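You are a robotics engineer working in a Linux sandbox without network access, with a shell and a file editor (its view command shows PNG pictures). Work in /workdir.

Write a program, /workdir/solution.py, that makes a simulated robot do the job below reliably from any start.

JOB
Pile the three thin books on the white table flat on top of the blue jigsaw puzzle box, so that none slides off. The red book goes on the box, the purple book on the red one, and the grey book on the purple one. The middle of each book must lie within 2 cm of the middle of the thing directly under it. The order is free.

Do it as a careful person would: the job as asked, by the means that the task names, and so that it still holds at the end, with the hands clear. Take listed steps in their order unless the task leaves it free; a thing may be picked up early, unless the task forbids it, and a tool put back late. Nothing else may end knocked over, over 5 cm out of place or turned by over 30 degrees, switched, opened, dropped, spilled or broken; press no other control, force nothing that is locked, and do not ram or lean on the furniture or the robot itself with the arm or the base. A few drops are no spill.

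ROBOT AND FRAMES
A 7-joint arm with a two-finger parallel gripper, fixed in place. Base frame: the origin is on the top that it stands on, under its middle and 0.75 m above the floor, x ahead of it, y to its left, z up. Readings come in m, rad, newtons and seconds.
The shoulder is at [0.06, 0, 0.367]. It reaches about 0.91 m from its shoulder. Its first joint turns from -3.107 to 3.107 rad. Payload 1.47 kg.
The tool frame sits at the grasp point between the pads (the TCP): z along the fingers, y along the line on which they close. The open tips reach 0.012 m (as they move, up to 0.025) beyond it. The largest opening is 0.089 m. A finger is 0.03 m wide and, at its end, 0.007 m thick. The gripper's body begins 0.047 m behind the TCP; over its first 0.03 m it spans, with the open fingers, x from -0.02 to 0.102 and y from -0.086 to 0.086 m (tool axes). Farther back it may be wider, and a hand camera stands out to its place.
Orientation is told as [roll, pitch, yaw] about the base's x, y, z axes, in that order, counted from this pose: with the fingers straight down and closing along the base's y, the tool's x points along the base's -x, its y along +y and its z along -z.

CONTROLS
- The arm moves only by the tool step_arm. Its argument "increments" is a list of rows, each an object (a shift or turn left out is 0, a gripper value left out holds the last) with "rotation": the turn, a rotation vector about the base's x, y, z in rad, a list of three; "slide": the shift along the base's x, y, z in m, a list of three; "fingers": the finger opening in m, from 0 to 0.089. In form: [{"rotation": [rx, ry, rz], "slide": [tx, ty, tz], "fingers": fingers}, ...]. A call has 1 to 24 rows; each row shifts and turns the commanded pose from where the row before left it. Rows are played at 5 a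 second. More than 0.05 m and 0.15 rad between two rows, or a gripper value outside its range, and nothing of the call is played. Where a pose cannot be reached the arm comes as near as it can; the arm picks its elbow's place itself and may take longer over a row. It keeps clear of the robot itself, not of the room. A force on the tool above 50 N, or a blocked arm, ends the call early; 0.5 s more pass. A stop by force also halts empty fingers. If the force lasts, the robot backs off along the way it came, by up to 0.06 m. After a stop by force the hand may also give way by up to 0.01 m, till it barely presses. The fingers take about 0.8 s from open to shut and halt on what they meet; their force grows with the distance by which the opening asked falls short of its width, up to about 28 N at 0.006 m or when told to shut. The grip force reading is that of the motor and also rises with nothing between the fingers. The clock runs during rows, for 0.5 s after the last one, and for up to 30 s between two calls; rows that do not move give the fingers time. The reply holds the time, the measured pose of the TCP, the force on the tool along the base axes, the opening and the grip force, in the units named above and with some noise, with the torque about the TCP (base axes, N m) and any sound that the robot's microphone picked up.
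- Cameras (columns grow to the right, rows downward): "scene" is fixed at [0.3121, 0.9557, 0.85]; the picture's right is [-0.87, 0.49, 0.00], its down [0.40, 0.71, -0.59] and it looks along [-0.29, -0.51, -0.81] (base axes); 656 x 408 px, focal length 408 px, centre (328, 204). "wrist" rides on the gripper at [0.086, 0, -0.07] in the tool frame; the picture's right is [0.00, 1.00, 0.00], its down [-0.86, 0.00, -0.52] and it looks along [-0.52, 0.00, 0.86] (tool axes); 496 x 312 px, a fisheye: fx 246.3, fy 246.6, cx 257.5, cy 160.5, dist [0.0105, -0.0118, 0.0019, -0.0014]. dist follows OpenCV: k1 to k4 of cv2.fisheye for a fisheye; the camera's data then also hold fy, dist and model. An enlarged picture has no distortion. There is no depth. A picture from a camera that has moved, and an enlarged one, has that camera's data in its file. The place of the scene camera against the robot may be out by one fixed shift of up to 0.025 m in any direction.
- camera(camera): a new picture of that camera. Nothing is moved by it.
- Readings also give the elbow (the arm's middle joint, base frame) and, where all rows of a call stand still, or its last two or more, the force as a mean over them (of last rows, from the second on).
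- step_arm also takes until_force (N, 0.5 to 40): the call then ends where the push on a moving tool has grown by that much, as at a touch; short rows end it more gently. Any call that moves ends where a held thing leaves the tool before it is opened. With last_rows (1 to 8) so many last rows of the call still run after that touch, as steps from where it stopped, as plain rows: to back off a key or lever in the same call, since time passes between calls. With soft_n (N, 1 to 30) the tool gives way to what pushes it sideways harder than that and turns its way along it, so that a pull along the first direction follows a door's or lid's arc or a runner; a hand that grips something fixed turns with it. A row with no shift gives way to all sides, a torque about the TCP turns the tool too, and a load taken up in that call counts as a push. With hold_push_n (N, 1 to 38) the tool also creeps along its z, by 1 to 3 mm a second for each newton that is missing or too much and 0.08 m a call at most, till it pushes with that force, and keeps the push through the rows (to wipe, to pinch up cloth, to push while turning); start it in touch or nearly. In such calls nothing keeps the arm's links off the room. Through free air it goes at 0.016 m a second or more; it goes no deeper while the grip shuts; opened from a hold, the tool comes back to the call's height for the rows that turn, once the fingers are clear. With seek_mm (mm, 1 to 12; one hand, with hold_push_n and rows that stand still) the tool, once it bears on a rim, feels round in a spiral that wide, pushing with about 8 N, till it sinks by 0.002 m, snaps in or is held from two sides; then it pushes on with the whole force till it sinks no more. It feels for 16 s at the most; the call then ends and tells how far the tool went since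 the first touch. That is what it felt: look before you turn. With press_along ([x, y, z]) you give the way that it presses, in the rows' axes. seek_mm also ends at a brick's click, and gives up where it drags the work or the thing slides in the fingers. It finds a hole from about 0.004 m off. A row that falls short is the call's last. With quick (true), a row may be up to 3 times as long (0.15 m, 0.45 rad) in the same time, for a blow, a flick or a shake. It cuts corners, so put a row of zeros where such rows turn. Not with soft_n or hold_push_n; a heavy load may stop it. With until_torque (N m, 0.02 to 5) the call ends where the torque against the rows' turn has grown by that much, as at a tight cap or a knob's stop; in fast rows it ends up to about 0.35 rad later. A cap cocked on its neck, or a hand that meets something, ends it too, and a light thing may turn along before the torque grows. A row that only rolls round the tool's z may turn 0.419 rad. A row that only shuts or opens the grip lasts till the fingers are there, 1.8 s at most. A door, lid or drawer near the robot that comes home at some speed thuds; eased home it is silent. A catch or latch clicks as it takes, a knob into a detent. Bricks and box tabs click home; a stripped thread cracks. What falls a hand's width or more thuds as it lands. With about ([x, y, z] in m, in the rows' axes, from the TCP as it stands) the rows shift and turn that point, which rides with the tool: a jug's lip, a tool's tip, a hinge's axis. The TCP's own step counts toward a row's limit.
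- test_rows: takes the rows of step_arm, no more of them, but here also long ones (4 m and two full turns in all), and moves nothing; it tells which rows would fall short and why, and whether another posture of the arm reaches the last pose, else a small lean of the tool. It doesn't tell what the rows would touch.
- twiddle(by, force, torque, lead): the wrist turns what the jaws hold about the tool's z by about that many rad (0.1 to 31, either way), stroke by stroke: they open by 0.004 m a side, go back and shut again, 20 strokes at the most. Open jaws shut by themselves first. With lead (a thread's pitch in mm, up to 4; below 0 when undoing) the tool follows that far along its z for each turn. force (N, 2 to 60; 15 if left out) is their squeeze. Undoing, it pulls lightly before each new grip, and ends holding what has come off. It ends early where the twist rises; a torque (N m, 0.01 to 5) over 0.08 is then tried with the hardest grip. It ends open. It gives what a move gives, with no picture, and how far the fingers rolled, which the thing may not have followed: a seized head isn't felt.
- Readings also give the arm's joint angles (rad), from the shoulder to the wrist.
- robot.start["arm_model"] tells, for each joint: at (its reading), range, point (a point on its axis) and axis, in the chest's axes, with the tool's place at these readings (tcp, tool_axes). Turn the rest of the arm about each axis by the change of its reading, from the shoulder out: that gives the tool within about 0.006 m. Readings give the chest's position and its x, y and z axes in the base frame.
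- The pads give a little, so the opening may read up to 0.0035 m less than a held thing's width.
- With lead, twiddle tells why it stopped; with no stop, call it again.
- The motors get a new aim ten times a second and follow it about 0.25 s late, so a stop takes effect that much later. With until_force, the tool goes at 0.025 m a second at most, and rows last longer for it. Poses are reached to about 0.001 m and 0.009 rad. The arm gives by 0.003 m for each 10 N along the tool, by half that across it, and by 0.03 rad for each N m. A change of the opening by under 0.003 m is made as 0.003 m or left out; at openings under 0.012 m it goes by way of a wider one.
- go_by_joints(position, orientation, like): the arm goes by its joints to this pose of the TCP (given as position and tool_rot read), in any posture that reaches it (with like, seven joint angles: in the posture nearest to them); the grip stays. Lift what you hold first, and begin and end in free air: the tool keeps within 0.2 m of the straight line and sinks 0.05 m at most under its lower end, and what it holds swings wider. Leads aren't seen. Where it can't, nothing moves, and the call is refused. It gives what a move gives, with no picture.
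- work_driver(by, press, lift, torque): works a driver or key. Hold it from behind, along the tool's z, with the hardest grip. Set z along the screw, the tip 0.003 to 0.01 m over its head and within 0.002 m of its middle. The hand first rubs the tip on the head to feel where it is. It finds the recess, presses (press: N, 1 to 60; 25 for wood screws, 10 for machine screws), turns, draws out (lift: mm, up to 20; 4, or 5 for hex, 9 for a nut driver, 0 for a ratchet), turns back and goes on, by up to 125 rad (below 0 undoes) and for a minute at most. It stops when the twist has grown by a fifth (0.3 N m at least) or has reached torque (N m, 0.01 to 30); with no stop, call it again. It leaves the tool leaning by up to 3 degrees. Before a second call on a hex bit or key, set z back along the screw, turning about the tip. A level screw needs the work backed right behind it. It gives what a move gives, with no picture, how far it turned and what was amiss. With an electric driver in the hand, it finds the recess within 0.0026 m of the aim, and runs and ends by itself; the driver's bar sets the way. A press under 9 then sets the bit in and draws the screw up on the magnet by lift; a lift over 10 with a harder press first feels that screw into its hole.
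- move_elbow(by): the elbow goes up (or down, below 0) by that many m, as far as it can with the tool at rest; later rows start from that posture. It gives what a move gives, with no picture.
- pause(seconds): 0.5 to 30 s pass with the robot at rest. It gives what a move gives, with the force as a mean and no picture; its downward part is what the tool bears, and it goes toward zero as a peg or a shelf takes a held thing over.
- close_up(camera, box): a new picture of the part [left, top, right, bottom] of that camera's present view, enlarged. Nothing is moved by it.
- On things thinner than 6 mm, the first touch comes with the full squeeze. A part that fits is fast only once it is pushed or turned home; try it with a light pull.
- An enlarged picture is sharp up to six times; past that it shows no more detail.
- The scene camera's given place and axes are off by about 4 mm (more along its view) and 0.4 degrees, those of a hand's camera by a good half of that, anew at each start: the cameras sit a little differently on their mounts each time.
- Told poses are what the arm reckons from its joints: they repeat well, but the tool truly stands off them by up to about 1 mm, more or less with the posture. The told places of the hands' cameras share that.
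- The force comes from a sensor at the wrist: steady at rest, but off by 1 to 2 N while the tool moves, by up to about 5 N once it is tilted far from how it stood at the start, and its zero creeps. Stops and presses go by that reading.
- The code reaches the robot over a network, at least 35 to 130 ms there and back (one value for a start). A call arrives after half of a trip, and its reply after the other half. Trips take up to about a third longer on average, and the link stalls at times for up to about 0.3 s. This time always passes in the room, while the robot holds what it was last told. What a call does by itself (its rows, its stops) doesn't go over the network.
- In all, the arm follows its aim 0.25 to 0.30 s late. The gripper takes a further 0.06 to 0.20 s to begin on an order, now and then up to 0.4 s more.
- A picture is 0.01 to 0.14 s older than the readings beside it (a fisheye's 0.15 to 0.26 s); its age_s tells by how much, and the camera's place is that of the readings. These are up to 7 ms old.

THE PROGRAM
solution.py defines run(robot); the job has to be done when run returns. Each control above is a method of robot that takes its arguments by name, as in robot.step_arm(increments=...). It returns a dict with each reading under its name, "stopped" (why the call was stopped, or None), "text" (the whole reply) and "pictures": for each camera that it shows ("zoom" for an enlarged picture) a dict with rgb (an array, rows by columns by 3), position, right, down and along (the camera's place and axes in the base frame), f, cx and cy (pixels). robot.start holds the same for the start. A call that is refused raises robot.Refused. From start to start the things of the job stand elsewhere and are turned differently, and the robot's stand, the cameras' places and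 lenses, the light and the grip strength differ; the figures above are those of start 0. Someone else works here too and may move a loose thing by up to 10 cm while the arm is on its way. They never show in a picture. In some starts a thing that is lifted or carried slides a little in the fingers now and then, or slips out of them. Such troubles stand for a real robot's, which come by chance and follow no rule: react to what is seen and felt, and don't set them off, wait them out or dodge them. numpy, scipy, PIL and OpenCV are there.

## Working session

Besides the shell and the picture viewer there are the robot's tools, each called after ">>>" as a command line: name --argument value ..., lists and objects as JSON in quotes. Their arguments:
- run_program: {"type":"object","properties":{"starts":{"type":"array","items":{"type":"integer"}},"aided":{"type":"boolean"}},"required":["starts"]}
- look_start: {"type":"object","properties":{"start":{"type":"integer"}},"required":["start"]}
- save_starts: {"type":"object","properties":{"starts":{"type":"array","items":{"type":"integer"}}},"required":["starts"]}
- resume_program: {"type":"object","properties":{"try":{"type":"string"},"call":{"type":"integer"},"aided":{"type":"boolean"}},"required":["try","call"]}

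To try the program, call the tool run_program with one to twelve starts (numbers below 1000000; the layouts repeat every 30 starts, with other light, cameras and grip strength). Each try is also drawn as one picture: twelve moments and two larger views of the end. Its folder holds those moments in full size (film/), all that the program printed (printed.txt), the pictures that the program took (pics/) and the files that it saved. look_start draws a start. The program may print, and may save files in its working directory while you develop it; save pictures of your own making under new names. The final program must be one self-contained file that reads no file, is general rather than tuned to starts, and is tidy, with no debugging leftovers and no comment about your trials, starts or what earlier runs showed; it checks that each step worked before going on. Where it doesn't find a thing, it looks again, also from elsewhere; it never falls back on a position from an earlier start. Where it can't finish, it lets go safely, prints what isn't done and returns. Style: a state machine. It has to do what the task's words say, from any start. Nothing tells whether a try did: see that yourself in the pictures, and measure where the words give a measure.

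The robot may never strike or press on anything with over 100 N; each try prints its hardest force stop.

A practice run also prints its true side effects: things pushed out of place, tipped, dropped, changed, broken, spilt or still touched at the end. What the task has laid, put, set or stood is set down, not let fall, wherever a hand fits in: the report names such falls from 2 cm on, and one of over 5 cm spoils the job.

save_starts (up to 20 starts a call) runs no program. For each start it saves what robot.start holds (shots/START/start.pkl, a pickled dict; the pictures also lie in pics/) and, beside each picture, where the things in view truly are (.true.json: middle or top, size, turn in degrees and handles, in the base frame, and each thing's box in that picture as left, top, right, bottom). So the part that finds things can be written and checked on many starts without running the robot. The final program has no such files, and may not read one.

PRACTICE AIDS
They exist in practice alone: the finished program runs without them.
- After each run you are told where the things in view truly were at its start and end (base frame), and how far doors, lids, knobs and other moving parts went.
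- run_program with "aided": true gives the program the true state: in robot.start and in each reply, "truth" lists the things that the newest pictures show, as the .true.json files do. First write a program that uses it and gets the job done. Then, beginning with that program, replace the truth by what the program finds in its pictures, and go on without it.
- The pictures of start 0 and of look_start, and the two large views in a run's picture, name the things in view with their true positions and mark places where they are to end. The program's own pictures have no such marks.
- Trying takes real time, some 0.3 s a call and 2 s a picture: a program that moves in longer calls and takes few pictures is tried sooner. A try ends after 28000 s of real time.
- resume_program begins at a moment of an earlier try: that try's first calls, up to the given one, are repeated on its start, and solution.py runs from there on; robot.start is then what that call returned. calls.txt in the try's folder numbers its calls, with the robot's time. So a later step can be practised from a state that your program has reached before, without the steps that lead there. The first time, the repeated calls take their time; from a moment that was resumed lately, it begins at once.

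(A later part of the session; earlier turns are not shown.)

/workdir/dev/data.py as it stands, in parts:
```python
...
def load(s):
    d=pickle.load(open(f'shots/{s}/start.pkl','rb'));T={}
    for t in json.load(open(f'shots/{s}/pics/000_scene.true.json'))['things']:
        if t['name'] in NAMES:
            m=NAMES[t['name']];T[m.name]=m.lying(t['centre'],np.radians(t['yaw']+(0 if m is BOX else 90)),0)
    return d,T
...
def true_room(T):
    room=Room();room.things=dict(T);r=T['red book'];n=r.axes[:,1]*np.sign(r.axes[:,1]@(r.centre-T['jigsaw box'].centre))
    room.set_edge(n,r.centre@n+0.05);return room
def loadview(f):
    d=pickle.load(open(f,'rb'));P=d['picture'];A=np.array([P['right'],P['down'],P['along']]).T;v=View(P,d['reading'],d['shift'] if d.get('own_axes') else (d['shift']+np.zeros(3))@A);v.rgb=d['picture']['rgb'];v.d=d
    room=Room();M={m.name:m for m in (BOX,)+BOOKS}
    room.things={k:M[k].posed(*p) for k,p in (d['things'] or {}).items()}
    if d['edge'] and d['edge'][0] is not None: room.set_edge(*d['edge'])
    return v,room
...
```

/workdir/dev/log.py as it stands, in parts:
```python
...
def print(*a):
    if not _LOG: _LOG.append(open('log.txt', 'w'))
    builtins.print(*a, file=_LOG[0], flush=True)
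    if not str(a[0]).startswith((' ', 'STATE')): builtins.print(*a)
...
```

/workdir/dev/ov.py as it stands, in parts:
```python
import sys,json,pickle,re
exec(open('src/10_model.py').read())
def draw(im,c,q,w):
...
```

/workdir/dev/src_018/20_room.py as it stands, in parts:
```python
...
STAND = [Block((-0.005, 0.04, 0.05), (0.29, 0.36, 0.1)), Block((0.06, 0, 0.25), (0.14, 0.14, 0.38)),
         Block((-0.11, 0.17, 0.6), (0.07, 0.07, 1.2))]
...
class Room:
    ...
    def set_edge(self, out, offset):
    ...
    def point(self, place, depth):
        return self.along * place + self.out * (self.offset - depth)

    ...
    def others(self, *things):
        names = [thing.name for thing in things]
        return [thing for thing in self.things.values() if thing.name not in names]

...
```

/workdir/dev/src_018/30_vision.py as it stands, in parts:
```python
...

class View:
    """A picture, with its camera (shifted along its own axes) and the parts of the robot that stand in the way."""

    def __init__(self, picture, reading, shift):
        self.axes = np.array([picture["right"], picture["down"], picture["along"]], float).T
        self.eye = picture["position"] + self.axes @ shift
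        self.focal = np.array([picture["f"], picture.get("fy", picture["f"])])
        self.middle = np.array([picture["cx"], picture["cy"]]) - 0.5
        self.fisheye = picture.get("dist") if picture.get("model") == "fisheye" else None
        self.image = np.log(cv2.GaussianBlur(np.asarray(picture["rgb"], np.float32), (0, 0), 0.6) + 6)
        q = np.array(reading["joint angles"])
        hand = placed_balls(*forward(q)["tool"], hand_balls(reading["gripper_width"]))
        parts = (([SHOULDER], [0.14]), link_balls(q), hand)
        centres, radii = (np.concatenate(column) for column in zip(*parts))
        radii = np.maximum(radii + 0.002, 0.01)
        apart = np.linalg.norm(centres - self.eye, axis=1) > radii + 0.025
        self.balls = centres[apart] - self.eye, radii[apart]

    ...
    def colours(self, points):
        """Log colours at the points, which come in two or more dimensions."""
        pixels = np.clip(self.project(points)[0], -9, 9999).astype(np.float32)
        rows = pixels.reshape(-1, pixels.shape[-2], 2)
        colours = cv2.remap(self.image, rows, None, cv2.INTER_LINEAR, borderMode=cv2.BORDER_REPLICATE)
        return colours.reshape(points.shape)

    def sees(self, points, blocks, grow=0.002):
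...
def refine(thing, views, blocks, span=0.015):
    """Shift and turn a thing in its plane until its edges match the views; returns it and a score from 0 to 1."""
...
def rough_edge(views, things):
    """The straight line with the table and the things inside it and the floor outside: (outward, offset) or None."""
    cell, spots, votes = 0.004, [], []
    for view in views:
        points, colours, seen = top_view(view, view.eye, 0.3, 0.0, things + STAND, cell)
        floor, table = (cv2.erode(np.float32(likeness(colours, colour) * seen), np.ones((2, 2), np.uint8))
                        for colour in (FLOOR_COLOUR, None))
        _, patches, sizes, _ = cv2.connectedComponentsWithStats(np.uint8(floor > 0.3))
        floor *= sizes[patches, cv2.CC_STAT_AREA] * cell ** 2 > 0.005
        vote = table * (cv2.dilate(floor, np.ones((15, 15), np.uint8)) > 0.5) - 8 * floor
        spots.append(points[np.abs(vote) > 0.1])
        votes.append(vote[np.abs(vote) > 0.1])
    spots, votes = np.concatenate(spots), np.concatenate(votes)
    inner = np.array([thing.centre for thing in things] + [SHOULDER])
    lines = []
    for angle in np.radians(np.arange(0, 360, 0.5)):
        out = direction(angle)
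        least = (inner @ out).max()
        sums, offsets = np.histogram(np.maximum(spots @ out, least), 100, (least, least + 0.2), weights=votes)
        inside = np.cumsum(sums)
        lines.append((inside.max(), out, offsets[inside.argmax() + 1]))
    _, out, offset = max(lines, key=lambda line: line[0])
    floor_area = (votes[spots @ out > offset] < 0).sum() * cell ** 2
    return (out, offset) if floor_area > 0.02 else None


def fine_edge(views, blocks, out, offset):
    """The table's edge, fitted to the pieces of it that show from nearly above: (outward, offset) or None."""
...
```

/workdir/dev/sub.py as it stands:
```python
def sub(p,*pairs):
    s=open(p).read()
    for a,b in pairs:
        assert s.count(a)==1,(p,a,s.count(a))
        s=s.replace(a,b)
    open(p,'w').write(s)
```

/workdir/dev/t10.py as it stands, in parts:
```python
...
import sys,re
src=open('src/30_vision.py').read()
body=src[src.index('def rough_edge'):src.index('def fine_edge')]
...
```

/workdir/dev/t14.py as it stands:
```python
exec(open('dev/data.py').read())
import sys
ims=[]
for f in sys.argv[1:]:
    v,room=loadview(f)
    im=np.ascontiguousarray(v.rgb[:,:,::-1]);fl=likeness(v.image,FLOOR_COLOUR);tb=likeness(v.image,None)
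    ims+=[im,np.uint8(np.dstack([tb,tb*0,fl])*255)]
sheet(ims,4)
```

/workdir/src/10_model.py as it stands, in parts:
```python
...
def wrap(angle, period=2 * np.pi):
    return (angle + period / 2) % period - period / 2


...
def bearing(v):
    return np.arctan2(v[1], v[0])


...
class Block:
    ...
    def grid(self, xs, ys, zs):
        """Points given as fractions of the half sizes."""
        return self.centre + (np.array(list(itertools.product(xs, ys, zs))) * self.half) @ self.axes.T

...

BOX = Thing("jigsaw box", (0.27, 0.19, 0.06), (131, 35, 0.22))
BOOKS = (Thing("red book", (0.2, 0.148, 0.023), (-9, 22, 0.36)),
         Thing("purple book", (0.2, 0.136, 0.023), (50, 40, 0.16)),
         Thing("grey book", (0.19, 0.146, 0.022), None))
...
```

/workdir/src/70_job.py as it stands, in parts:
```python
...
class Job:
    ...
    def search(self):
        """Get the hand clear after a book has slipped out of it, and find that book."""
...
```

>>> save_starts --starts '[120,121,122,123,124,125,126,127,128,129,130,131,132,133,134,135,136,137,138,139]'

```text
shots/120: start.pkl, pics/000_scene.true.json, pics/000_wrist.true.json
shots/121: start.pkl, pics/000_scene.true.json, pics/000_wrist.true.json
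shots/122: start.pkl, pics/000_scene.true.json, pics/000_wrist.true.json
shots/123: start.pkl, pics/000_scene.true.json, pics/000_wrist.true.json
shots/124: start.pkl, pics/000_scene.true.json, pics/000_wrist.true.json
shots/125: start.pkl, pics/000_scene.true.json, pics/000_wrist.true.json
shots/126: start.pkl, pics/000_scene.true.json, pics/000_wrist.true.json
shots/127: start.pkl, pics/000_scene.true.json, pics/000_wrist.true.json
shots/128: start.pkl, pics/000_scene.true.json, pics/000_wrist.true.json
shots/129: start.pkl, pics/000_scene.true.json, pics/000_wrist.true.json
shots/130: start.pkl, pics/000_scene.true.json, pics/000_wrist.true.json
shots/131: start.pkl, pics/000_scene.true.json, pics/000_wrist.true.json
shots/132: start.pkl, pics/000_scene.true.json, pics/000_wrist.true.json
shots/133: start.pkl, pics/000_scene.true.json, pics/000_wrist.true.json
shots/134: start.pkl, pics/000_scene.true.json, pics/000_wrist.true.json
shots/135: start.pkl, pics/000_scene.true.json, pics/000_wrist.true.json
shots/136: start.pkl, pics/000_scene.true.json, pics/000_wrist.true.json
shots/137: start.pkl, pics/000_scene.true.json, pics/000_wrist.true.json
shots/138: start.pkl, pics/000_scene.true.json, pics/000_wrist.true.json
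shots/139: start.pkl, pics/000_scene.true.json, pics/000_wrist.true.json
```

>>> save_starts --starts '[140,141,142,143,144,145,146,147,148,149,150,151,152,153,154,155,156,157,158,159]'

```text
shots/140: start.pkl, pics/000_scene.true.json, pics/000_wrist.true.json
shots/141: start.pkl, pics/000_scene.true.json, pics/000_wrist.true.json
shots/142: start.pkl, pics/000_scene.true.json, pics/000_wrist.true.json
shots/143: start.pkl, pics/000_scene.true.json, pics/000_wrist.true.json
shots/144: start.pkl, pics/000_scene.true.json, pics/000_wrist.true.json
shots/145: start.pkl, pics/000_scene.true.json, pics/000_wrist.true.json
shots/146: start.pkl, pics/000_scene.true.json, pics/000_wrist.true.json
shots/147: start.pkl, pics/000_scene.true.json, pics/000_wrist.true.json
shots/148: start.pkl, pics/000_scene.true.json, pics/000_wrist.true.json
shots/149: start.pkl, pics/000_scene.true.json, pics/000_wrist.true.json
shots/150: start.pkl, pics/000_scene.true.json, pics/000_wrist.true.json
shots/151: start.pkl, pics/000_scene.true.json, pics/000_wrist.true.json
shots/152: start.pkl, pics/000_scene.true.json, pics/000_wrist.true.json
shots/153: start.pkl, pics/000_scene.true.json, pics/000_wrist.true.json
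shots/154: start.pkl, pics/000_scene.true.json, pics/000_wrist.true.json
shots/155: start.pkl, pics/000_scene.true.json, pics/000_wrist.true.json
shots/156: start.pkl, pics/000_scene.true.json, pics/000_wrist.true.json
shots/157: start.pkl, pics/000_scene.true.json, pics/000_wrist.true.json
shots/158: start.pkl, pics/000_scene.true.json, pics/000_wrist.true.json
shots/159: start.pkl, pics/000_scene.true.json, pics/000_wrist.true.json
```

>>> save_starts --starts '[160,161,162,163,164,165,166,167,168,169,170,171,172,173,174,175,176,177,178,64]'

```text
shots/160: start.pkl, pics/000_scene.true.json, pics/000_wrist.true.json
shots/161: start.pkl, pics/000_scene.true.json, pics/000_wrist.true.json
shots/162: start.pkl, pics/000_scene.true.json, pics/000_wrist.true.json
shots/163: start.pkl, pics/000_scene.true.json, pics/000_wrist.true.json
shots/164: start.pkl, pics/000_scene.true.json, pics/000_wrist.true.json
shots/165: start.pkl, pics/000_scene.true.json, pics/000_wrist.true.json
shots/166: start.pkl, pics/000_scene.true.json, pics/000_wrist.true.json
shots/167: start.pkl, pics/000_scene.true.json, pics/000_wrist.true.json
shots/168: start.pkl, pics/000_scene.true.json, pics/000_wrist.true.json
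shots/169: start.pkl, pics/000_scene.true.json, pics/000_wrist.true.json
shots/170: start.pkl, pics/000_scene.true.json, pics/000_wrist.true.json
shots/171: start.pkl, pics/000_scene.true.json, pics/000_wrist.true.json
shots/172: start.pkl, pics/000_scene.true.json, pics/000_wrist.true.json
shots/173: start.pkl, pics/000_scene.true.json, pics/000_wrist.true.json
shots/174: start.pkl, pics/000_scene.true.json, pics/000_wrist.true.json
shots/175: start.pkl, pics/000_scene.true.json, pics/000_wrist.true.json
shots/176: start.pkl, pics/000_scene.true.json, pics/000_wrist.true.json
shots/177: start.pkl, pics/000_scene.true.json, pics/000_wrist.true.json
shots/178: start.pkl, pics/000_scene.true.json, pics/000_wrist.true.json
shots/64: start.pkl, pics/000_scene.true.json, pics/000_wrist.true.json
```

```bash
cd /workdir; ls shots | wc -l; ls dev
```

```text
120
a.png
b1.py
b2.py
b3.py
bev.py
build.sh
c1.py
col.py
data.py
drop.py
e1.py
e2.py
e3.py
e4.py
e5.py
e6.py
explib.py
f1.py
g1.py
kin.py
lag.py
log.py
mont.py
o1.txt
o2.txt
ov.py
p1.py
p2.py
p3.py
p4.py
p5.py
r1.py
reach.py
res25.py
scene0.png
scene1.png
scene2.png
scene3.png
sheet.py
src_014
src_018
sub.py
sum.sh
t1.py
t10.py
t11.py
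t12.py
t13.py
t14.py
t2.py
t3.py
t4.py
t5.py
t6.py
t7.py
t8.py
t9.py
tab.py
v1.py
v2.py
v3.py
v4.py
w1.py
wrist0.png
zero.py
```

```bash
cd /workdir
cat > dev/wb.py <<'EOF'
exec(open('dev/data.py').read())
import os
import matplotlib
EOF
python3 -c "import matplotlib" ; cat > dev/wb.py <<'EOF'
# colour statistics of the table, the floor and the things, in all saved starts
exec(open('dev/data.py').read())
import os
def chroma(c): return np.stack([c[...,0]-c[...,1],c[...,2]-c[...,1]],-1)
def cast(image):
    pix=image[::4,::4].reshape(-1,3);pix=pix[pix[:,1]>np.log(55)]
    ch=pix-pix[:,1:2];c=np.zeros(3)
    for r in (0.35,0.25,0.15,0.1,0.1):
        c=np.median(ch[np.linalg.norm(ch-c,axis=1)<r],axis=0)
    return c
R=[]
for s in sorted(map(int,os.listdir('shots'))):
    d,T=load(s);room=true_room(T)
    for cam in('scene','wrist'):
        v=View(d['pictures'][cam],d,np.zeros(3));v.image=np.log(cv2.GaussianBlur(np.asarray(d['pictures'][cam]['rgb'],np.float32),(0,0),.6)+6)
        row=dict(s=s,cam=cam,cast=chroma(cast(v.image)))
        g=np.linspace(-.55,.55,12)
        for t in T.values():
            P=t.grid(g,g,[1]);ok=v.sees(P,room.others(t)+STAND,.02)
            if ok.sum()>20: row[t.name]=v.colours(P[None])[0][ok]
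        P=np.array([room.point(p,dd) for p in np.arange(.15,.9,.02) for dd in np.arange(.03,.55,.02)]);ok=v.sees(P,room.others()+STAND,.035)
        if ok.sum()>20: row['table']=v.colours(P[None])[0][ok]
        P=np.array([room.point(p,dd) for p in np.arange(.15,.8,.02) for dd in np.arange(-.25,-.06,.02)]);ok=v.sees(P,room.others()+STAND,.035)
        if ok.sum()>20: row['floor']=v.colours(P[None])[0][ok]
        R.append(row)
pickle.dump(R,open('/tmp/wb.pkl','wb'))
for cam in('scene','wrist'):
    C=np.array([r['cast'] for r in R if r['cam']==cam]);print(cam,'cast red',np.percentile(C[:,0],[0,5,50,95,100]),'blue',np.percentile(C[:,1],[0,5,50,95,100]))
    E=np.array([np.median(chroma(r['table']),0)-r['cast'] for r in R if r['cam']==cam and 'table' in r]);print('  table - cast',len(E),np.percentile(np.linalg.norm(E,axis=1),[50,90,99,100]))
print([(r['s'],r['cam'],r['cast']) for r in sorted(R,key=lambda r:-np.linalg.norm(r['cast']))[:12]])
for name in ['table','grey book','floor','red book','purple book','jigsaw box']:
    for wb in(0,1):
        rows=[r for r in R if name in r]
        X=[chroma(r[name])-wb*r['cast'] for r in rows]
        ref={'jigsaw box':131,'purple book':50}.get(name,0)
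        hue=[wrap(np.degrees(np.arctan2(x[:,1],x[:,0]))-ref,360)+ref for x in X];sat=[np.hypot(*x.T) for x in X]
        print('%-12s wb%d n%3d'%(name,wb,len(X)),'hue med',np.round(np.percentile([np.median(h) for h in hue],[0,2,50,98,100])),'pix',np.round(np.percentile(np.concatenate(hue),[1,99])),'sat med',np.round(np.percentile([np.median(h) for h in sat],[0,2,50,98,100]),2),'pix',np.round(np.percentile(np.concatenate(sat),[.2,1,95,99,99.8]),2),
          'green',np.round(np.exp(np.percentile([np.median(r[name][:,1]) for r in rows],[0,2,50,100]))) if not wb else '')
EOF
OMP_NUM_THREADS=1 python3 dev/wb.py
```

```text
scene cast red [-0.061 -0.017  0.04   0.094  0.172] blue [-0.15  -0.108 -0.057  0.004  0.032]
  table - cast 120 [0.022 0.041 0.067 0.121]
wrist cast red [-0.035 -0.02   0.037  0.088  0.141] blue [-0.162 -0.111 -0.038  0.015  0.039]
  table - cast 105 [0.008 0.035 0.082 0.12 ]
[(172, 'scene', array([ 0.172, -0.108], dtype=float32)), (1, 'wrist', array([ 0.087, -0.162], dtype=float32)), (4, 'scene', array([ 0.122, -0.129], dtype=float32)), (64, 'wrist', array([ 0.141, -0.107], dtype=float32)), (1, 'scene', array([ 0.093, -0.15 ], dtype=float32)), (104, 'wrist', array([ 0.11 , -0.134], dtype=float32)), (29, 'scene', array([ 0.127, -0.101], dtype=float32)), (0, 'wrist', array([ 0.11 , -0.108], dtype=float32)), (10, 'scene', array([ 0.099, -0.116], dtype=float32)), (39, 'scene', array([ 0.089, -0.122], dtype=float32)), (147, 'wrist', array([ 0.091, -0.117], dtype=float32)), (110, 'wrist', array([ 0.103, -0.099], dtype=float32))]
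table        wb0 n225 hue med [-149. -127.  -41.  148.  169.] pix [-169.  170.] sat med [0.01 0.01 0.05 0.14 0.2 ] pix [0.   0.01 0.13 0.17 0.2 ] green [102. 107. 146. 217.]
table        wb1 n225 hue med [-61. -55.  98. 120. 127.] pix [-154.  160.] sat med [0.   0.01 0.02 0.06 0.12] pix [0.   0.   0.06 0.11 0.13] green 
grey book    wb0 n186 hue med [-172. -126.    3.  149.  169.] pix [-158.  166.] sat med [0.01 0.01 0.04 0.11 0.15] pix [0.   0.   0.1  0.12 0.15] green [ 91. 100. 135. 214.]
grey book    wb1 n186 hue med [ 29.  90. 110. 123. 126.] pix [ 70. 135.] sat med [0.01 0.02 0.06 0.12 0.18] pix [0.01 0.01 0.11 0.14 0.18] green 
floor        wb0 n198 hue med [-102.  -63.  -49.  -37.    2.] pix [-98.  -5.] sat med [0.03 0.08 0.49 0.68 0.75] pix [0.01 0.04 0.71 0.8  0.85] green [ 44.  47.  96. 183.]
floor        wb1 n198 hue med [-75. -57. -47. -30.  98.] pix [-86.  37.] sat med [0.02 0.07 0.42 0.61 0.65] pix [0.01 0.02 0.63 0.69 0.73] green 
red book     wb0 n201 hue med [-17. -17. -12.  -5.  -1.] pix [-17.  -3.] sat med [0.48 0.67 0.91 1.09 1.15] pix [0.47 0.61 1.08 1.12 1.17] green [ 42.  49.  63. 114.]
red book     wb1 n201 hue med [-14. -12.  -9.  -1.   1.] pix [-14.   0.] sat med [0.48 0.59 0.88 1.02 1.04] pix [0.47 0.56 1.01 1.04 1.06] green 
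purple book  wb0 n206 hue med [17. 30. 48. 61. 67.] pix [27. 63.] sat med [0.16 0.23 0.48 0.62 0.63] pix [0.15 0.21 0.61 0.64 0.65] green [ 45.  55.  74. 141.]
purple book  wb1 n206 hue med [42. 47. 55. 63. 66.] pix [44. 65.] sat med [0.19 0.26 0.49 0.62 0.63] pix [0.18 0.22 0.61 0.64 0.66] green 
jigsaw box   wb0 n190 hue med [124. 125. 132. 137. 138.] pix [124. 138.] sat med [0.41 0.41 0.52 0.62 0.67] pix [0.36 0.39 0.62 0.65 0.69] green [ 39.  45.  66. 109.]
jigsaw box   wb1 n190 hue med [127. 129. 131. 133. 134.] pix [127. 135.] sat med [0.47 0.5  0.58 0.63 0.72] pix [0.45 0.47 0.64 0.68 0.73] green Traceback (most recent call last):
  File "<string>", line 1, in <module>
    import matplotlib
ModuleNotFoundError: No module named 'matplotlib'
```

```bash
cd /workdir && cat > dev/wb2.py <<'EOF'
# how well a per-view estimate of the cast matches the table's colour, in the views of runs
exec(open('dev/data.py').read())
import sys
def chroma(c): return np.stack([c[...,0]-c[...,1],c[...,2]-c[...,1]],-1)
def cast1(image):
    pix=image[::4,::4].reshape(-1,3);pix=pix[pix[:,1]>np.log(55)]
    ch=pix-pix[:,1:2];c=np.zeros(3)
    for r in (0.35,0.25,0.15,0.1,0.1):
        c=np.median(ch[np.linalg.norm(ch-c,axis=1)<r],axis=0)
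    return c
def cast2(image):
    pix=image[::4,::4].reshape(-1,3);pix=pix[pix[:,1]>np.log(55)]
    ch=pix-pix[:,1:2];c=np.zeros(3)
    for r in (0.22,0.12,0.08,0.08):
        c=np.median(ch[np.linalg.norm(ch-c,axis=1)<r],axis=0)
    return c
def cast3(image):
    pix=image[::4,::4].reshape(-1,3);pix=pix[pix[:,1]>np.log(55)]
    ch=pix-pix[:,1:2]
    return np.median(ch[np.linalg.norm(ch,axis=1)<.28],axis=0)
E=[]
for run in sorted(glob.glob('runs/01[34]*')+glob.glob('runs/018*')+glob.glob('runs/021*')+glob.glob('runs/009*')):
    fs=sorted(glob.glob(run+'/view*.pkl'))[:45]
    try: V=[(f,*loadview(f)) for f in fs]
    except Exception as e: continue
    full=[r for f,v,r in V if r.out is not None and len(r.things)==4]
    if not full: continue
    for f,v,room in V:
        if room.out is None or len(room.things)<4: room=full[0]
        if run.endswith('start64'): room.set_edge(np.array([0,1.,0]),.21)
        image=np.log(cv2.GaussianBlur(np.asarray(v.rgb,np.float32),(0,0),.6)+6);v.image=image
        P=np.array([room.point(p,dd) for p in np.arange(.15,.9,.02) for dd in np.arange(.02,.55,.02)]);ok=v.sees(P,room.others()+STAND,.02)
        if ok.sum()<20: continue
        t=np.median(chroma(v.colours(P[None])[0][ok]),0)
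        E.append((f,v.d['camera'],t,[chroma(c(image))-t for c in(cast1,cast2,cast3)]))
for cam in('scene','wrist'):
  for k in range(3):
    e=np.array([np.linalg.norm(x[3][k]) for x in E if x[1]==cam]);print(cam,k,len(e),np.percentile(e,[50,90,99,100]))
for x in sorted(E,key=lambda x:-np.linalg.norm(x[3][0]))[:12]: print(x)
EOF
OMP_NUM_THREADS=1 python3 dev/wb2.py
```

```text
scene 0 732 [0.022 0.051 0.075 0.089]
scene 1 732 [0.021 0.053 0.092 0.098]
scene 2 732 [0.027 0.051 0.074 0.083]
wrist 0 648 [0.007 0.02  0.042 0.533]
wrist 1 648 [0.007 0.02  0.043 0.514]
wrist 2 648 [0.008 0.023 0.044 0.533]
('runs/018_start25/view037.pkl', 'wrist', array([-0.238,  0.343], dtype=float32), [array([ 0.325, -0.422], dtype=float32), array([ 0.315, -0.406], dtype=float32), array([ 0.325, -0.422], dtype=float32)])
('runs/014_start4/view026.pkl', 'wrist', array([ 0.081, -0.082], dtype=float32), [array([ 0.044, -0.096], dtype=float32), array([ 0.043, -0.095], dtype=float32), array([ 0.032, -0.076], dtype=float32)])
('runs/018_start26/view033.pkl', 'scene', array([0.007, 0.007], dtype=float32), [array([ 0.042, -0.078], dtype=float32), array([ 0.046, -0.082], dtype=float32), array([ 0.039, -0.074], dtype=float32)])
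('runs/018_start26/view029.pkl', 'scene', array([0.008, 0.005], dtype=float32), [array([ 0.04 , -0.076], dtype=float32), array([ 0.046, -0.081], dtype=float32), array([ 0.037, -0.073], dtype=float32)])
('runs/018_start26/view016.pkl', 'scene', array([0.007, 0.006], dtype=float32), [array([ 0.04 , -0.075], dtype=float32), array([ 0.044, -0.079], dtype=float32), array([ 0.037, -0.071], dtype=float32)])
('runs/018_start26/view032.pkl', 'scene', array([0.012, 0.001], dtype=float32), [array([ 0.033, -0.071], dtype=float32), array([ 0.036, -0.074], dtype=float32), array([ 0.028, -0.067], dtype=float32)])
('runs/018_start26/view023.pkl', 'scene', array([ 0.012, -0.   ], dtype=float32), [array([ 0.034, -0.07 ], dtype=float32), array([ 0.038, -0.074], dtype=float32), array([ 0.031, -0.067], dtype=float32)])
('runs/018_start26/view028.pkl', 'scene', array([ 0.012, -0.001], dtype=float32), [array([ 0.034, -0.069], dtype=float32), array([ 0.039, -0.073], dtype=float32), array([ 0.031, -0.066], dtype=float32)])
('runs/021_start44/view017.pkl', 'scene', array([-0.021,  0.021], dtype=float32), [array([ 0.029, -0.071], dtype=float32), array([ 0.037, -0.09 ], dtype=float32), array([ 0.029, -0.072], dtype=float32)])
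('runs/018_start26/view036.pkl', 'scene', array([ 0.015, -0.002], dtype=float32), [array([ 0.031, -0.069], dtype=float32), array([ 0.033, -0.072], dtype=float32), array([ 0.026, -0.064], dtype=float32)])
('runs/021_start44/view016.pkl', 'scene', array([-0.021,  0.021], dtype=float32), [array([ 0.028, -0.069], dtype=float32), array([ 0.036, -0.089], dtype=float32), array([ 0.028, -0.071], dtype=float32)])
('runs/021_start44/view023.pkl', 'scene', array([-0.022,  0.023], dtype=float32), [array([ 0.029, -0.068], dtype=float32), array([ 0.037, -0.09 ], dtype=float32), array([ 0.03 , -0.072], dtype=float32)])
```

```bash
cd /workdir && rm -rf dev/src_021 && cp -r src dev/src_021 && cat > /tmp/e4.py <<'EOF'
import sys; sys.path.insert(0,'dev')
from sub import sub
sub('src/30_vision.py',
('''class View:
    """A picture, with''','''def balanced(rgb):
    """The log colours of a picture, less its cast: most of what is pale in it is the white table."""
    image = np.log(cv2.GaussianBlur(np.asarray(rgb, np.float32), (0, 0), 0.6) + 6)
    samples = image[::4, ::4]
    tints = samples - samples[..., 1:2]
    pale = (np.linalg.norm(tints, axis=-1) < 0.28) & (samples[..., 1] > np.log(55))
    return image - np.median(tints[pale], axis=0) if pale.mean() > 0.05 else image


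class View:
    """A picture, with'''),
('''np.log(cv2.GaussianBlur(np.asarray(picture["rgb"], np.float32), (0, 0), 0.6) + 6)''','''balanced(picture["rgb"])'''))
EOF
python3 /tmp/e4.py && cat > dev/wb3.py <<'EOF'
# colours of the things in the views of runs (room's places), after balancing
exec(open('dev/data.py').read())
def chroma(c): return np.stack([c[...,0]-c[...,1],c[...,2]-c[...,1]],-1)
X=collections.defaultdict(list)
for run in sorted(glob.glob('runs/01[34]*')+glob.glob('runs/021*')+glob.glob('runs/009*')):
    for f in sorted(glob.glob(run+'/view*.pkl'))[:60]:
        v,room=loadview(f)
        if room.out is None or v.d['state'] not in('locate','inspect','centre','survey','plan'): continue
        if v.d['state']=='centre' and v.d['camera']=='wrist' and v.eye[2]>.3: continue
        g=np.linspace(-.75,.75,12)
        for t in room.others():
            P=t.grid(g,g,[1]);ok=v.sees(P,room.others(t)+STAND,.015)
            if ok.sum()>60 and refine(t,[v],room.others(t)+STAND,.004)[1]>.5 if v.d['camera']=='wrist' else False: X[t.name].append((f,chroma(v.colours(P[None])[0][ok])))
for name,L in X.items():
    ref={'jigsaw box':131,'purple book':50}.get(name,0)
    hue=[wrap(np.degrees(np.arctan2(x[:,1],x[:,0]))-ref,360)+ref for f,x in L];sat=[np.hypot(*x.T) for f,x in L]
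    print('%-12s n%3d'%(name,len(L)),'hue med',np.round(np.percentile([np.median(h) for h in hue],[0,2,50,98,100])),'pix',np.round(np.percentile(np.concatenate(hue),[1,99])),'sat med',np.round(np.percentile([np.median(h) for h in sat],[0,2,50,98,100]),2),'pix',np.round(np.percentile(np.concatenate(sat),[.2,1,95,99,99.8]),2))
EOF
OMP_NUM_THREADS=1 python3 dev/wb3.py; head -30 dev/t1.py dev/t5.py dev/t9.py | cut -c1-200
```

```text
jigsaw box   n 18 hue med [131. 131. 133. 135. 135.] pix [127. 138.] sat med [0.55 0.55 0.58 0.66 0.68] pix [0.48 0.5  0.67 0.71 0.74]
red book     n 89 hue med [-13. -12. -10.  -6.  -6.] pix [-14.  -5.] sat med [0.59 0.59 0.89 0.95 0.97] pix [0.48 0.51 0.97 1.01 1.04]
purple book  n101 hue med [48. 50. 56. 59. 60.] pix [48. 60.] sat med [0.24 0.24 0.51 0.6  0.63] pix [0.21 0.22 0.59 0.63 0.65]
grey book    n125 hue med [ 91.  99. 113. 123. 134.] pix [-48. 161.] sat med [0.01 0.01 0.03 0.09 0.1 ] pix [0.   0.01 0.08 0.11 0.11]
==> dev/t1.py <==
exec(open('dev/data.py').read())
import time,sys
for s in range(40):
    d,T=load(s);row=''
    for cam in sys.argv[1:]:
        v=View(d['pictures'][cam],d);found=[];t0=time.time()
        for m in (BOX,)+BOOKS:
            t,sc=search(m,v,found,SHOULDER,0.95)
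            e=(t.centre-T[m.name].centre)[:2]*1000
            row+=' | %.2f %4.0f %4.0f %5.1f'%(sc,*e,np.degrees(wrap(t.yaw-T[m.name].yaw,np.pi)))
            if sc>.5: found.append(t)
    print(s,row,'%.1fs'%(time.time()-t0),flush=True)

==> dev/t5.py <==
exec(open('dev/data.py').read())
import sys,time
for run in sys.argv[1:]:
    fs=sorted(glob.glob(run+'/view*.pkl'))[:30];V=[loadview(f) for f in fs];W=[(v,r) for v,r in V if v.d['camera']=='wrist' and v.d['state']=='survey']
    if len(W)<3: continue
    room=[r for v,r in V if v.d['state']=='survey'][-1];W=[v for v,_ in W];t0=time.time()
    col=[t for t in room.others() if t.colour]
    e=rough_edge(W[:3],col);e2=rough_edge(W[:6],col);t1=time.time();f=e and fine_edge(W,room.others()+STAND,*e)
    print(run,len(W),[x and '%.2f %.4f'%(np.degrees(bearing(x[0])),x[1]) for x in (e,e2,f)],'%.1f %.1f'%(t1-t0,time.time()-t1))

==> dev/t9.py <==
exec(open('dev/data.py').read())
import sys
v,room=loadview(sys.argv[1]);r=v.d['reading']
pose=np.array(r['position']),Rotation.from_euler("xyz", r["tool_rot"]).as_matrix() @ TOOL_DOWN
book=room.things['purple book'];sup=room.things['red book']
pick=plan_pick(room,book,sup)
print(pick.book is book,pick.way[-1][0],pose[0],turn_between(pose[1],pick.way[-1][1]))
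for nm,p in (('ideal',pick.way[-1]),('real',pose)):
    held=in_tool(book,p);L=plan_layings(room,held,sup)
    print(nm,[(round(l.cost,2),round(l.margin,4)) for l in L],[plan_carry(room,held,shifted(p,.015*UP),l) is not None for l in L])
    ch=list(itertools.product(range(4), np.radians([0, -12, 12, -25, 25]), (0, -0.035, 0.035), (False, True)))
    for c in ch:
        l=Laying(held,sup,*c);way=l.hover,l.pose,l.away,l.clear;blocks=room.obstacles(held)
        hg=hand_gap(stacked(between(*way, step=0.015)), RELEASE_OPENING, blocks).min()
        if l.margin>.015 and hg>.003 and len(postures(*l.pose)): print('  ',np.round(c,2),'%.4f %.4f'%(l.margin,hg),track(between(*way), blocks) is not None)
```

```bash
cd /workdir && cat > /tmp/e5.py <<'EOF'
import sys; sys.path.insert(0,'dev')
from sub import sub
sub('src/10_model.py',('(131, 35, 0.22)','(131, 30, 0.26)'),('(50, 40, 0.16)','(54, 32, 0.16)'))
sub('src/30_vision.py',
('''        _, patches, sizes, _ = cv2.connectedComponentsWithStats(np.uint8(floor > 0.3))
        floor *= sizes[patches, cv2.CC_STAT_AREA] * cell ** 2 > 0.005
''','''        _, patches, sizes, _ = cv2.connectedComponentsWithStats(np.uint8(floor > 0.5))
        floor *= (patches > 0) & (sizes[patches, cv2.CC_STAT_AREA] * cell ** 2 > 0.005)
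'''))
EOF
python3 /tmp/e5.py
cat > dev/t15.py <<'EOF'
# edge finding on the first survey of runs, old (dev/src_021) against new
exec(open('dev/data.py').read())
import sys,time,re
old={};exec(''.join(open(f).read() for f in sorted(glob.glob('dev/src_021/[1-3]*.py'))),old)
for run in sys.argv[1:]:
    s=int(re.search(r'start(\d+)',run)[1]);true=true_room(load(s%30)[1])
    try: V=[loadview(f) for f in sorted(glob.glob(run+'/view*.pkl'))[:30]]
    except Exception: continue
    V=list(itertools.takewhile(lambda x:x[0].d['state']=='survey',V))
    W=[v for v,r in V if v.d['camera']=='wrist'];first=[v for v,r in V if r.out is None and v.d['camera']=='wrist']
    room=V[-1][1]
    if len(room.things)<4: print(run,'short');continue
    def show(e):
        if e is None: return ' |    None    '
        p=true.point(.45,0)
        return ' | %5.1f %5.1f'%(np.degrees(wrap(bearing(e[0])-bearing(true.out))),1000*(e[1]-p@e[0]))
    row='%-18s'%run[5:]
    for G,conv in ((old,lambda v:old['View'](v.d['picture'],v.d['reading'],(v.eye-v.d['picture']['position'])@v.axes)),(globals(),lambda v:v)):
        e=G['rough_edge']([conv(v) for v in first],[t for t in room.others() if t.colour])
        row+=show(e)+show(e and G['fine_edge']([conv(v) for v in W],room.others()+STAND,*e))+'   '
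    print(row,flush=True)
EOF
export OMP_NUM_THREADS=1; (python3 dev/t15.py runs/021* runs/013* runs/009* runs/011* > /tmp/a.txt & python3 dev/t15.py runs/014* runs/017* runs/018* runs/010* > /tmp/b.txt; wait); cat /tmp/a.txt /tmp/b.txt
```

```text
021_start33        |  -1.5  -3.2 |  -0.0  -0.5    |  -7.5 -22.2 |  -0.0  -0.4   
021_start44        |  -0.5   2.8 |  -0.1   1.0    |  -0.5   2.8 |   0.1   1.5   
021_start48        |  -0.5  -1.4 |  -0.0  -2.1    |  -0.5   2.6 |  -0.0  -2.1   
021_start52        |   0.0  -1.0 |   0.0  -0.9    |  -7.5 -20.5 |   0.0  -0.9   
021_start55        |  -1.0  -0.9 |  -0.1  -1.1    |  -1.0  -0.9 |  -0.1  -1.1   
021_start56        |  -7.5 -14.8 |   0.0   0.2    |  -7.5 -14.8 |   0.0   0.2   
021_start60        |  -0.5   2.2 |   0.0  -1.0    |   1.0   5.7 |   0.0  -0.9   
021_start64        |   7.5 -60.2 |    None        |   0.0   4.5 |  -0.0   0.5   
013_start10        |  -1.0   1.9 |  -0.0   0.0    |  -8.0 -11.3 |  -0.1  -0.1   
013_start12        |   0.0   0.6 |  -0.1  -1.9    |  -0.5  28.7 |  -0.1  -1.4   
013_start13        |  -0.5   2.7 |  -0.1   0.5    |  -0.5   4.7 |  -0.1   0.5   
013_start2         |   0.0   3.1 |   0.1   0.1    |   0.5   2.2 |   0.1   0.2   
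013_start3         |   0.5  -0.2 |   0.2  -0.7    |   0.0   1.5 |   0.2  -0.5   
runs/013_start4 short
013_start8         |   1.0   0.7 |   0.6   1.2    |   1.5   0.4 |   0.5   1.3   
013_start9         |   0.5  -2.4 |  -0.1  -1.5    |   4.5  -0.9 |  -0.2  -1.7   
009_start0         |   1.0  -1.5 |  -0.1   0.2    |   0.5   4.5 |  -0.1   0.4   
runs/009_start11 short
runs/009_start7 short
011_start2         |   0.0   2.6 |   0.1   0.1    |   0.5   2.2 |   0.1   0.2   
011_start3         |   0.5  -2.2 |   0.2  -0.7    |   0.0   1.5 |   0.1  -0.5   
runs/011_start4 short
011_start5         |   1.0  -3.4 |   0.4  -2.6    |   1.5  -1.8 |   0.4  -2.6   
011_start6         |   0.5   2.2 |   0.1  -0.3    |   1.5   1.1 |   0.2  -0.0   
011_start8         |   1.0   0.7 |   0.6   1.2    |   1.5   0.4 |   0.6   1.3   
014_start12        |   0.0   0.6 |  -0.1  -1.4    |  -0.5  28.7 |  -0.1  -1.4   
014_start14        |   0.5   3.4 |   0.2  -0.1    |   1.5   1.8 |   0.2  -0.3   
014_start15        |   0.0   2.2 |   0.1  -0.3    |   0.0   2.2 |   0.1  -0.3   
014_start16        |  -1.0   0.6 |  -0.1   0.2    |  -7.5 -14.4 |  -0.0   0.3   
014_start17        |   0.5   2.7 |  -0.0   1.7    |   7.0 -23.8 |  -0.1   1.5   
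014_start18        |   0.0  -3.0 |  -0.1  -1.9    |   0.0   1.0 |  -0.1  -1.9   
014_start19        |  -8.0 -16.9 |  -0.6  -1.8    |  -8.0 -16.9 |  -0.6  -1.8   
014_start20        |   0.5   3.0 |   0.2   1.0    |   5.0  -0.8 |   0.1   0.7   
014_start21        |   1.0   2.0 |   0.2   3.9    |   1.0   4.0 |   0.2   4.4   
014_start22        |   0.5  -3.5 |   0.0  -2.6    |   1.5  -4.7 |   0.0  -3.0   
014_start24        |   0.0   1.0 |  -0.0   0.5    |   0.5   3.4 |   0.0   0.8   
014_start4         |   1.0  -2.8 |   0.2   0.4    |   1.0   1.2 |   0.3   0.3   
017_start25        |   0.0   1.5 |   0.2   0.5    |  -1.0   0.9 |   0.1   0.9   
017_start26        |  -7.5 -14.7 |  -0.0  -0.4    |  -7.5 -14.7 |  -0.0  -0.4   
017_start27        |  -1.5  -3.2 |  -0.0  -1.3    |  -1.0   1.0 |  -0.0  -1.1   
017_start28        |  -7.0 -20.7 |  -0.0   2.0    |  -7.5 -20.9 |   0.0   1.9   
018_start25        |   0.0   1.0 |   0.1   0.5    |  -0.5   2.7 |   0.1   0.4   
018_start26        |  -7.5 -15.2 |  -0.1  -0.9    |  -7.5 -13.2 |  -0.0  -0.4   
018_start28        |  -7.0 -20.7 |   0.1   2.0    |  -7.5 -20.9 |   0.0   1.8   
018_start29        |  -0.5   2.8 |  -0.0   0.5    |  -0.5   2.8 |  -0.0   0.5   
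010_start0         |   1.0  -1.5 |  -0.1   0.1    |   0.5   4.5 |  -0.1   0.4   
010_start11        |  -1.0   5.6 |   0.0  -2.0    |  -1.0   5.6 |   0.0  -2.0   
010_start7         |   0.0   3.3 |  -0.1   0.2    |   4.5  -4.3 |  -0.2   0.2   
```

```bash
cd /workdir && python3 - <<'EOF'
import re
s=open('dev/t15.py').read()
a=s.index("    for G,conv in"); 
s=s[:a]+'''    e=rough_edge(first,[t for t in room.others() if t.colour]);e2=rough_edge(W,room.others())
    print(row+show(e)+show(e2)+show(e2 and fine_edge(W,room.others()+STAND,*e2)),flush=True)
'''
open('dev/t16.py','w').write(s)
EOF
export OMP_NUM_THREADS=1; (python3 dev/t16.py runs/021* runs/013* runs/009* runs/011* > /tmp/a.txt & python3 dev/t16.py runs/014* runs/017* runs/018* runs/010* > /tmp/b.txt; wait); cat /tmp/a.txt /tmp/b.txt
```

```text
021_start33        |  -7.5 -22.2 |   1.0   3.5 |  -0.1  -0.6
021_start44        |  -0.5   2.8 |   0.0   3.4 |  -0.0   1.4
021_start48        |  -0.5   2.6 |   0.0   2.0 |  -0.1  -1.9
021_start52        |  -7.5 -20.5 |   0.0   1.5 |   0.0  -0.9
021_start55        |  -1.0  -0.9 |   0.5   1.7 |  -0.1  -1.0
021_start56        |  -7.5 -14.8 |   0.0   0.3 |   0.0   0.3
021_start60        |   1.0   5.7 |   1.0   2.9 |   0.0  -0.7
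021_start64        |   0.0   4.5 |   0.5   2.4 |  -0.1   0.2
013_start10        |  -8.0 -11.3 |   1.5   7.3 |  -0.1   0.1
013_start12        |  -0.5  28.7 |   2.0  14.9 |  -0.1  -1.5
013_start13        |  -0.5   4.7 |   0.5   3.2 |  -0.0   0.4
013_start2         |   0.5   2.2 |   0.5   2.5 |   0.1   0.0
013_start3         |   0.0   1.5 |   1.0   0.5 |   0.2  -0.5
runs/013_start4 short
013_start8         |   1.5   0.4 |   1.0   1.9 |   0.6   1.4
013_start9         |   4.5  -0.9 |   0.5   4.4 |  -0.1  -1.1
009_start0         |   0.5   4.5 |   0.5   4.7 |   0.0   0.5
runs/009_start11 short
runs/009_start7 short
011_start2         |   0.5   2.2 |   0.5   0.5 |   0.1   0.0
011_start3         |   0.0   1.5 |   0.5   1.8 |   0.2  -0.7
runs/011_start4 short
011_start5         |   1.5  -1.8 |   0.5   0.7 |   0.4  -2.2
011_start6         |   1.5   1.1 |   1.0   3.9 |   0.2  -0.2
011_start8         |   1.5   0.4 |   1.0   1.9 |   0.4   0.9
014_start12        |  -0.5  28.7 |   2.0  14.9 |  -0.1  -1.5
014_start14        |   1.5   1.8 |   1.0   2.4 |   0.2  -0.1
014_start15        |   0.0   2.2 |   0.0   2.2 |   0.1  -0.3
014_start16        |  -7.5 -14.4 |   1.0   5.8 |  -0.1   0.1
014_start17        |   7.0 -23.8 |   0.5   6.2 |  -0.0   1.8
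014_start18        |   0.0   1.0 |   0.0   1.5 |  -0.1  -1.9
014_start19        |  -8.0 -16.9 |   0.0  -0.8 |  -0.6  -2.1
014_start20        |   5.0  -0.8 |   1.0   4.9 |   0.1   0.3
014_start21        |   1.0   4.0 |   0.5   4.9 |   0.2   4.3
014_start22        |   1.5  -4.7 |   0.5  -1.3 |   0.0  -2.9
014_start24        |   0.5   3.4 |   0.0   4.5 |  -0.1   0.4
014_start4         |   1.0   1.2 |   1.0   2.1 |   0.3   0.2
017_start25        |  -1.0   0.9 |   1.0   3.8 |   0.1   0.4
017_start26        |  -7.5 -14.7 |   0.5   1.2 |   0.0  -0.3
017_start27        |  -1.0   1.0 |   0.0   0.1 |  -0.0  -1.4
017_start28        |  -7.5 -20.9 |   1.0   3.4 |  -0.1   1.9
018_start25        |  -0.5   2.7 |   0.5   3.7 |   0.1   0.5
018_start26        |  -7.5 -13.2 |   0.0   1.9 |  -0.0  -0.6
018_start28        |  -7.5 -20.9 |   0.5   2.3 |   0.1   2.1
018_start29        |  -0.5   2.8 |   0.5   2.8 |  -0.1   0.5
010_start0         |   0.5   4.5 |   0.5   4.2 |  -0.1   0.1
010_start11        |  -1.0   5.6 |   0.5   3.9 |  -0.0  -1.6
010_start7         |   4.5  -4.3 |   0.5   5.4 |  -0.2   0.4
```

```bash
cd /workdir && python3 dev/t14.py runs/014_start12/view{002,003,004,007}.pkl runs/021_start60/view{002,007}.pkl runs/013_start10/view{002,007}.pkl && python3 -c "
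import cv2;i=cv2.imread('dev/a.png');cv2.imwrite('dev/a.png',cv2.resize(i,None,fx=.7,fy=.7,interpolation=cv2.INTER_AREA))"
```

```text
(no output)
```

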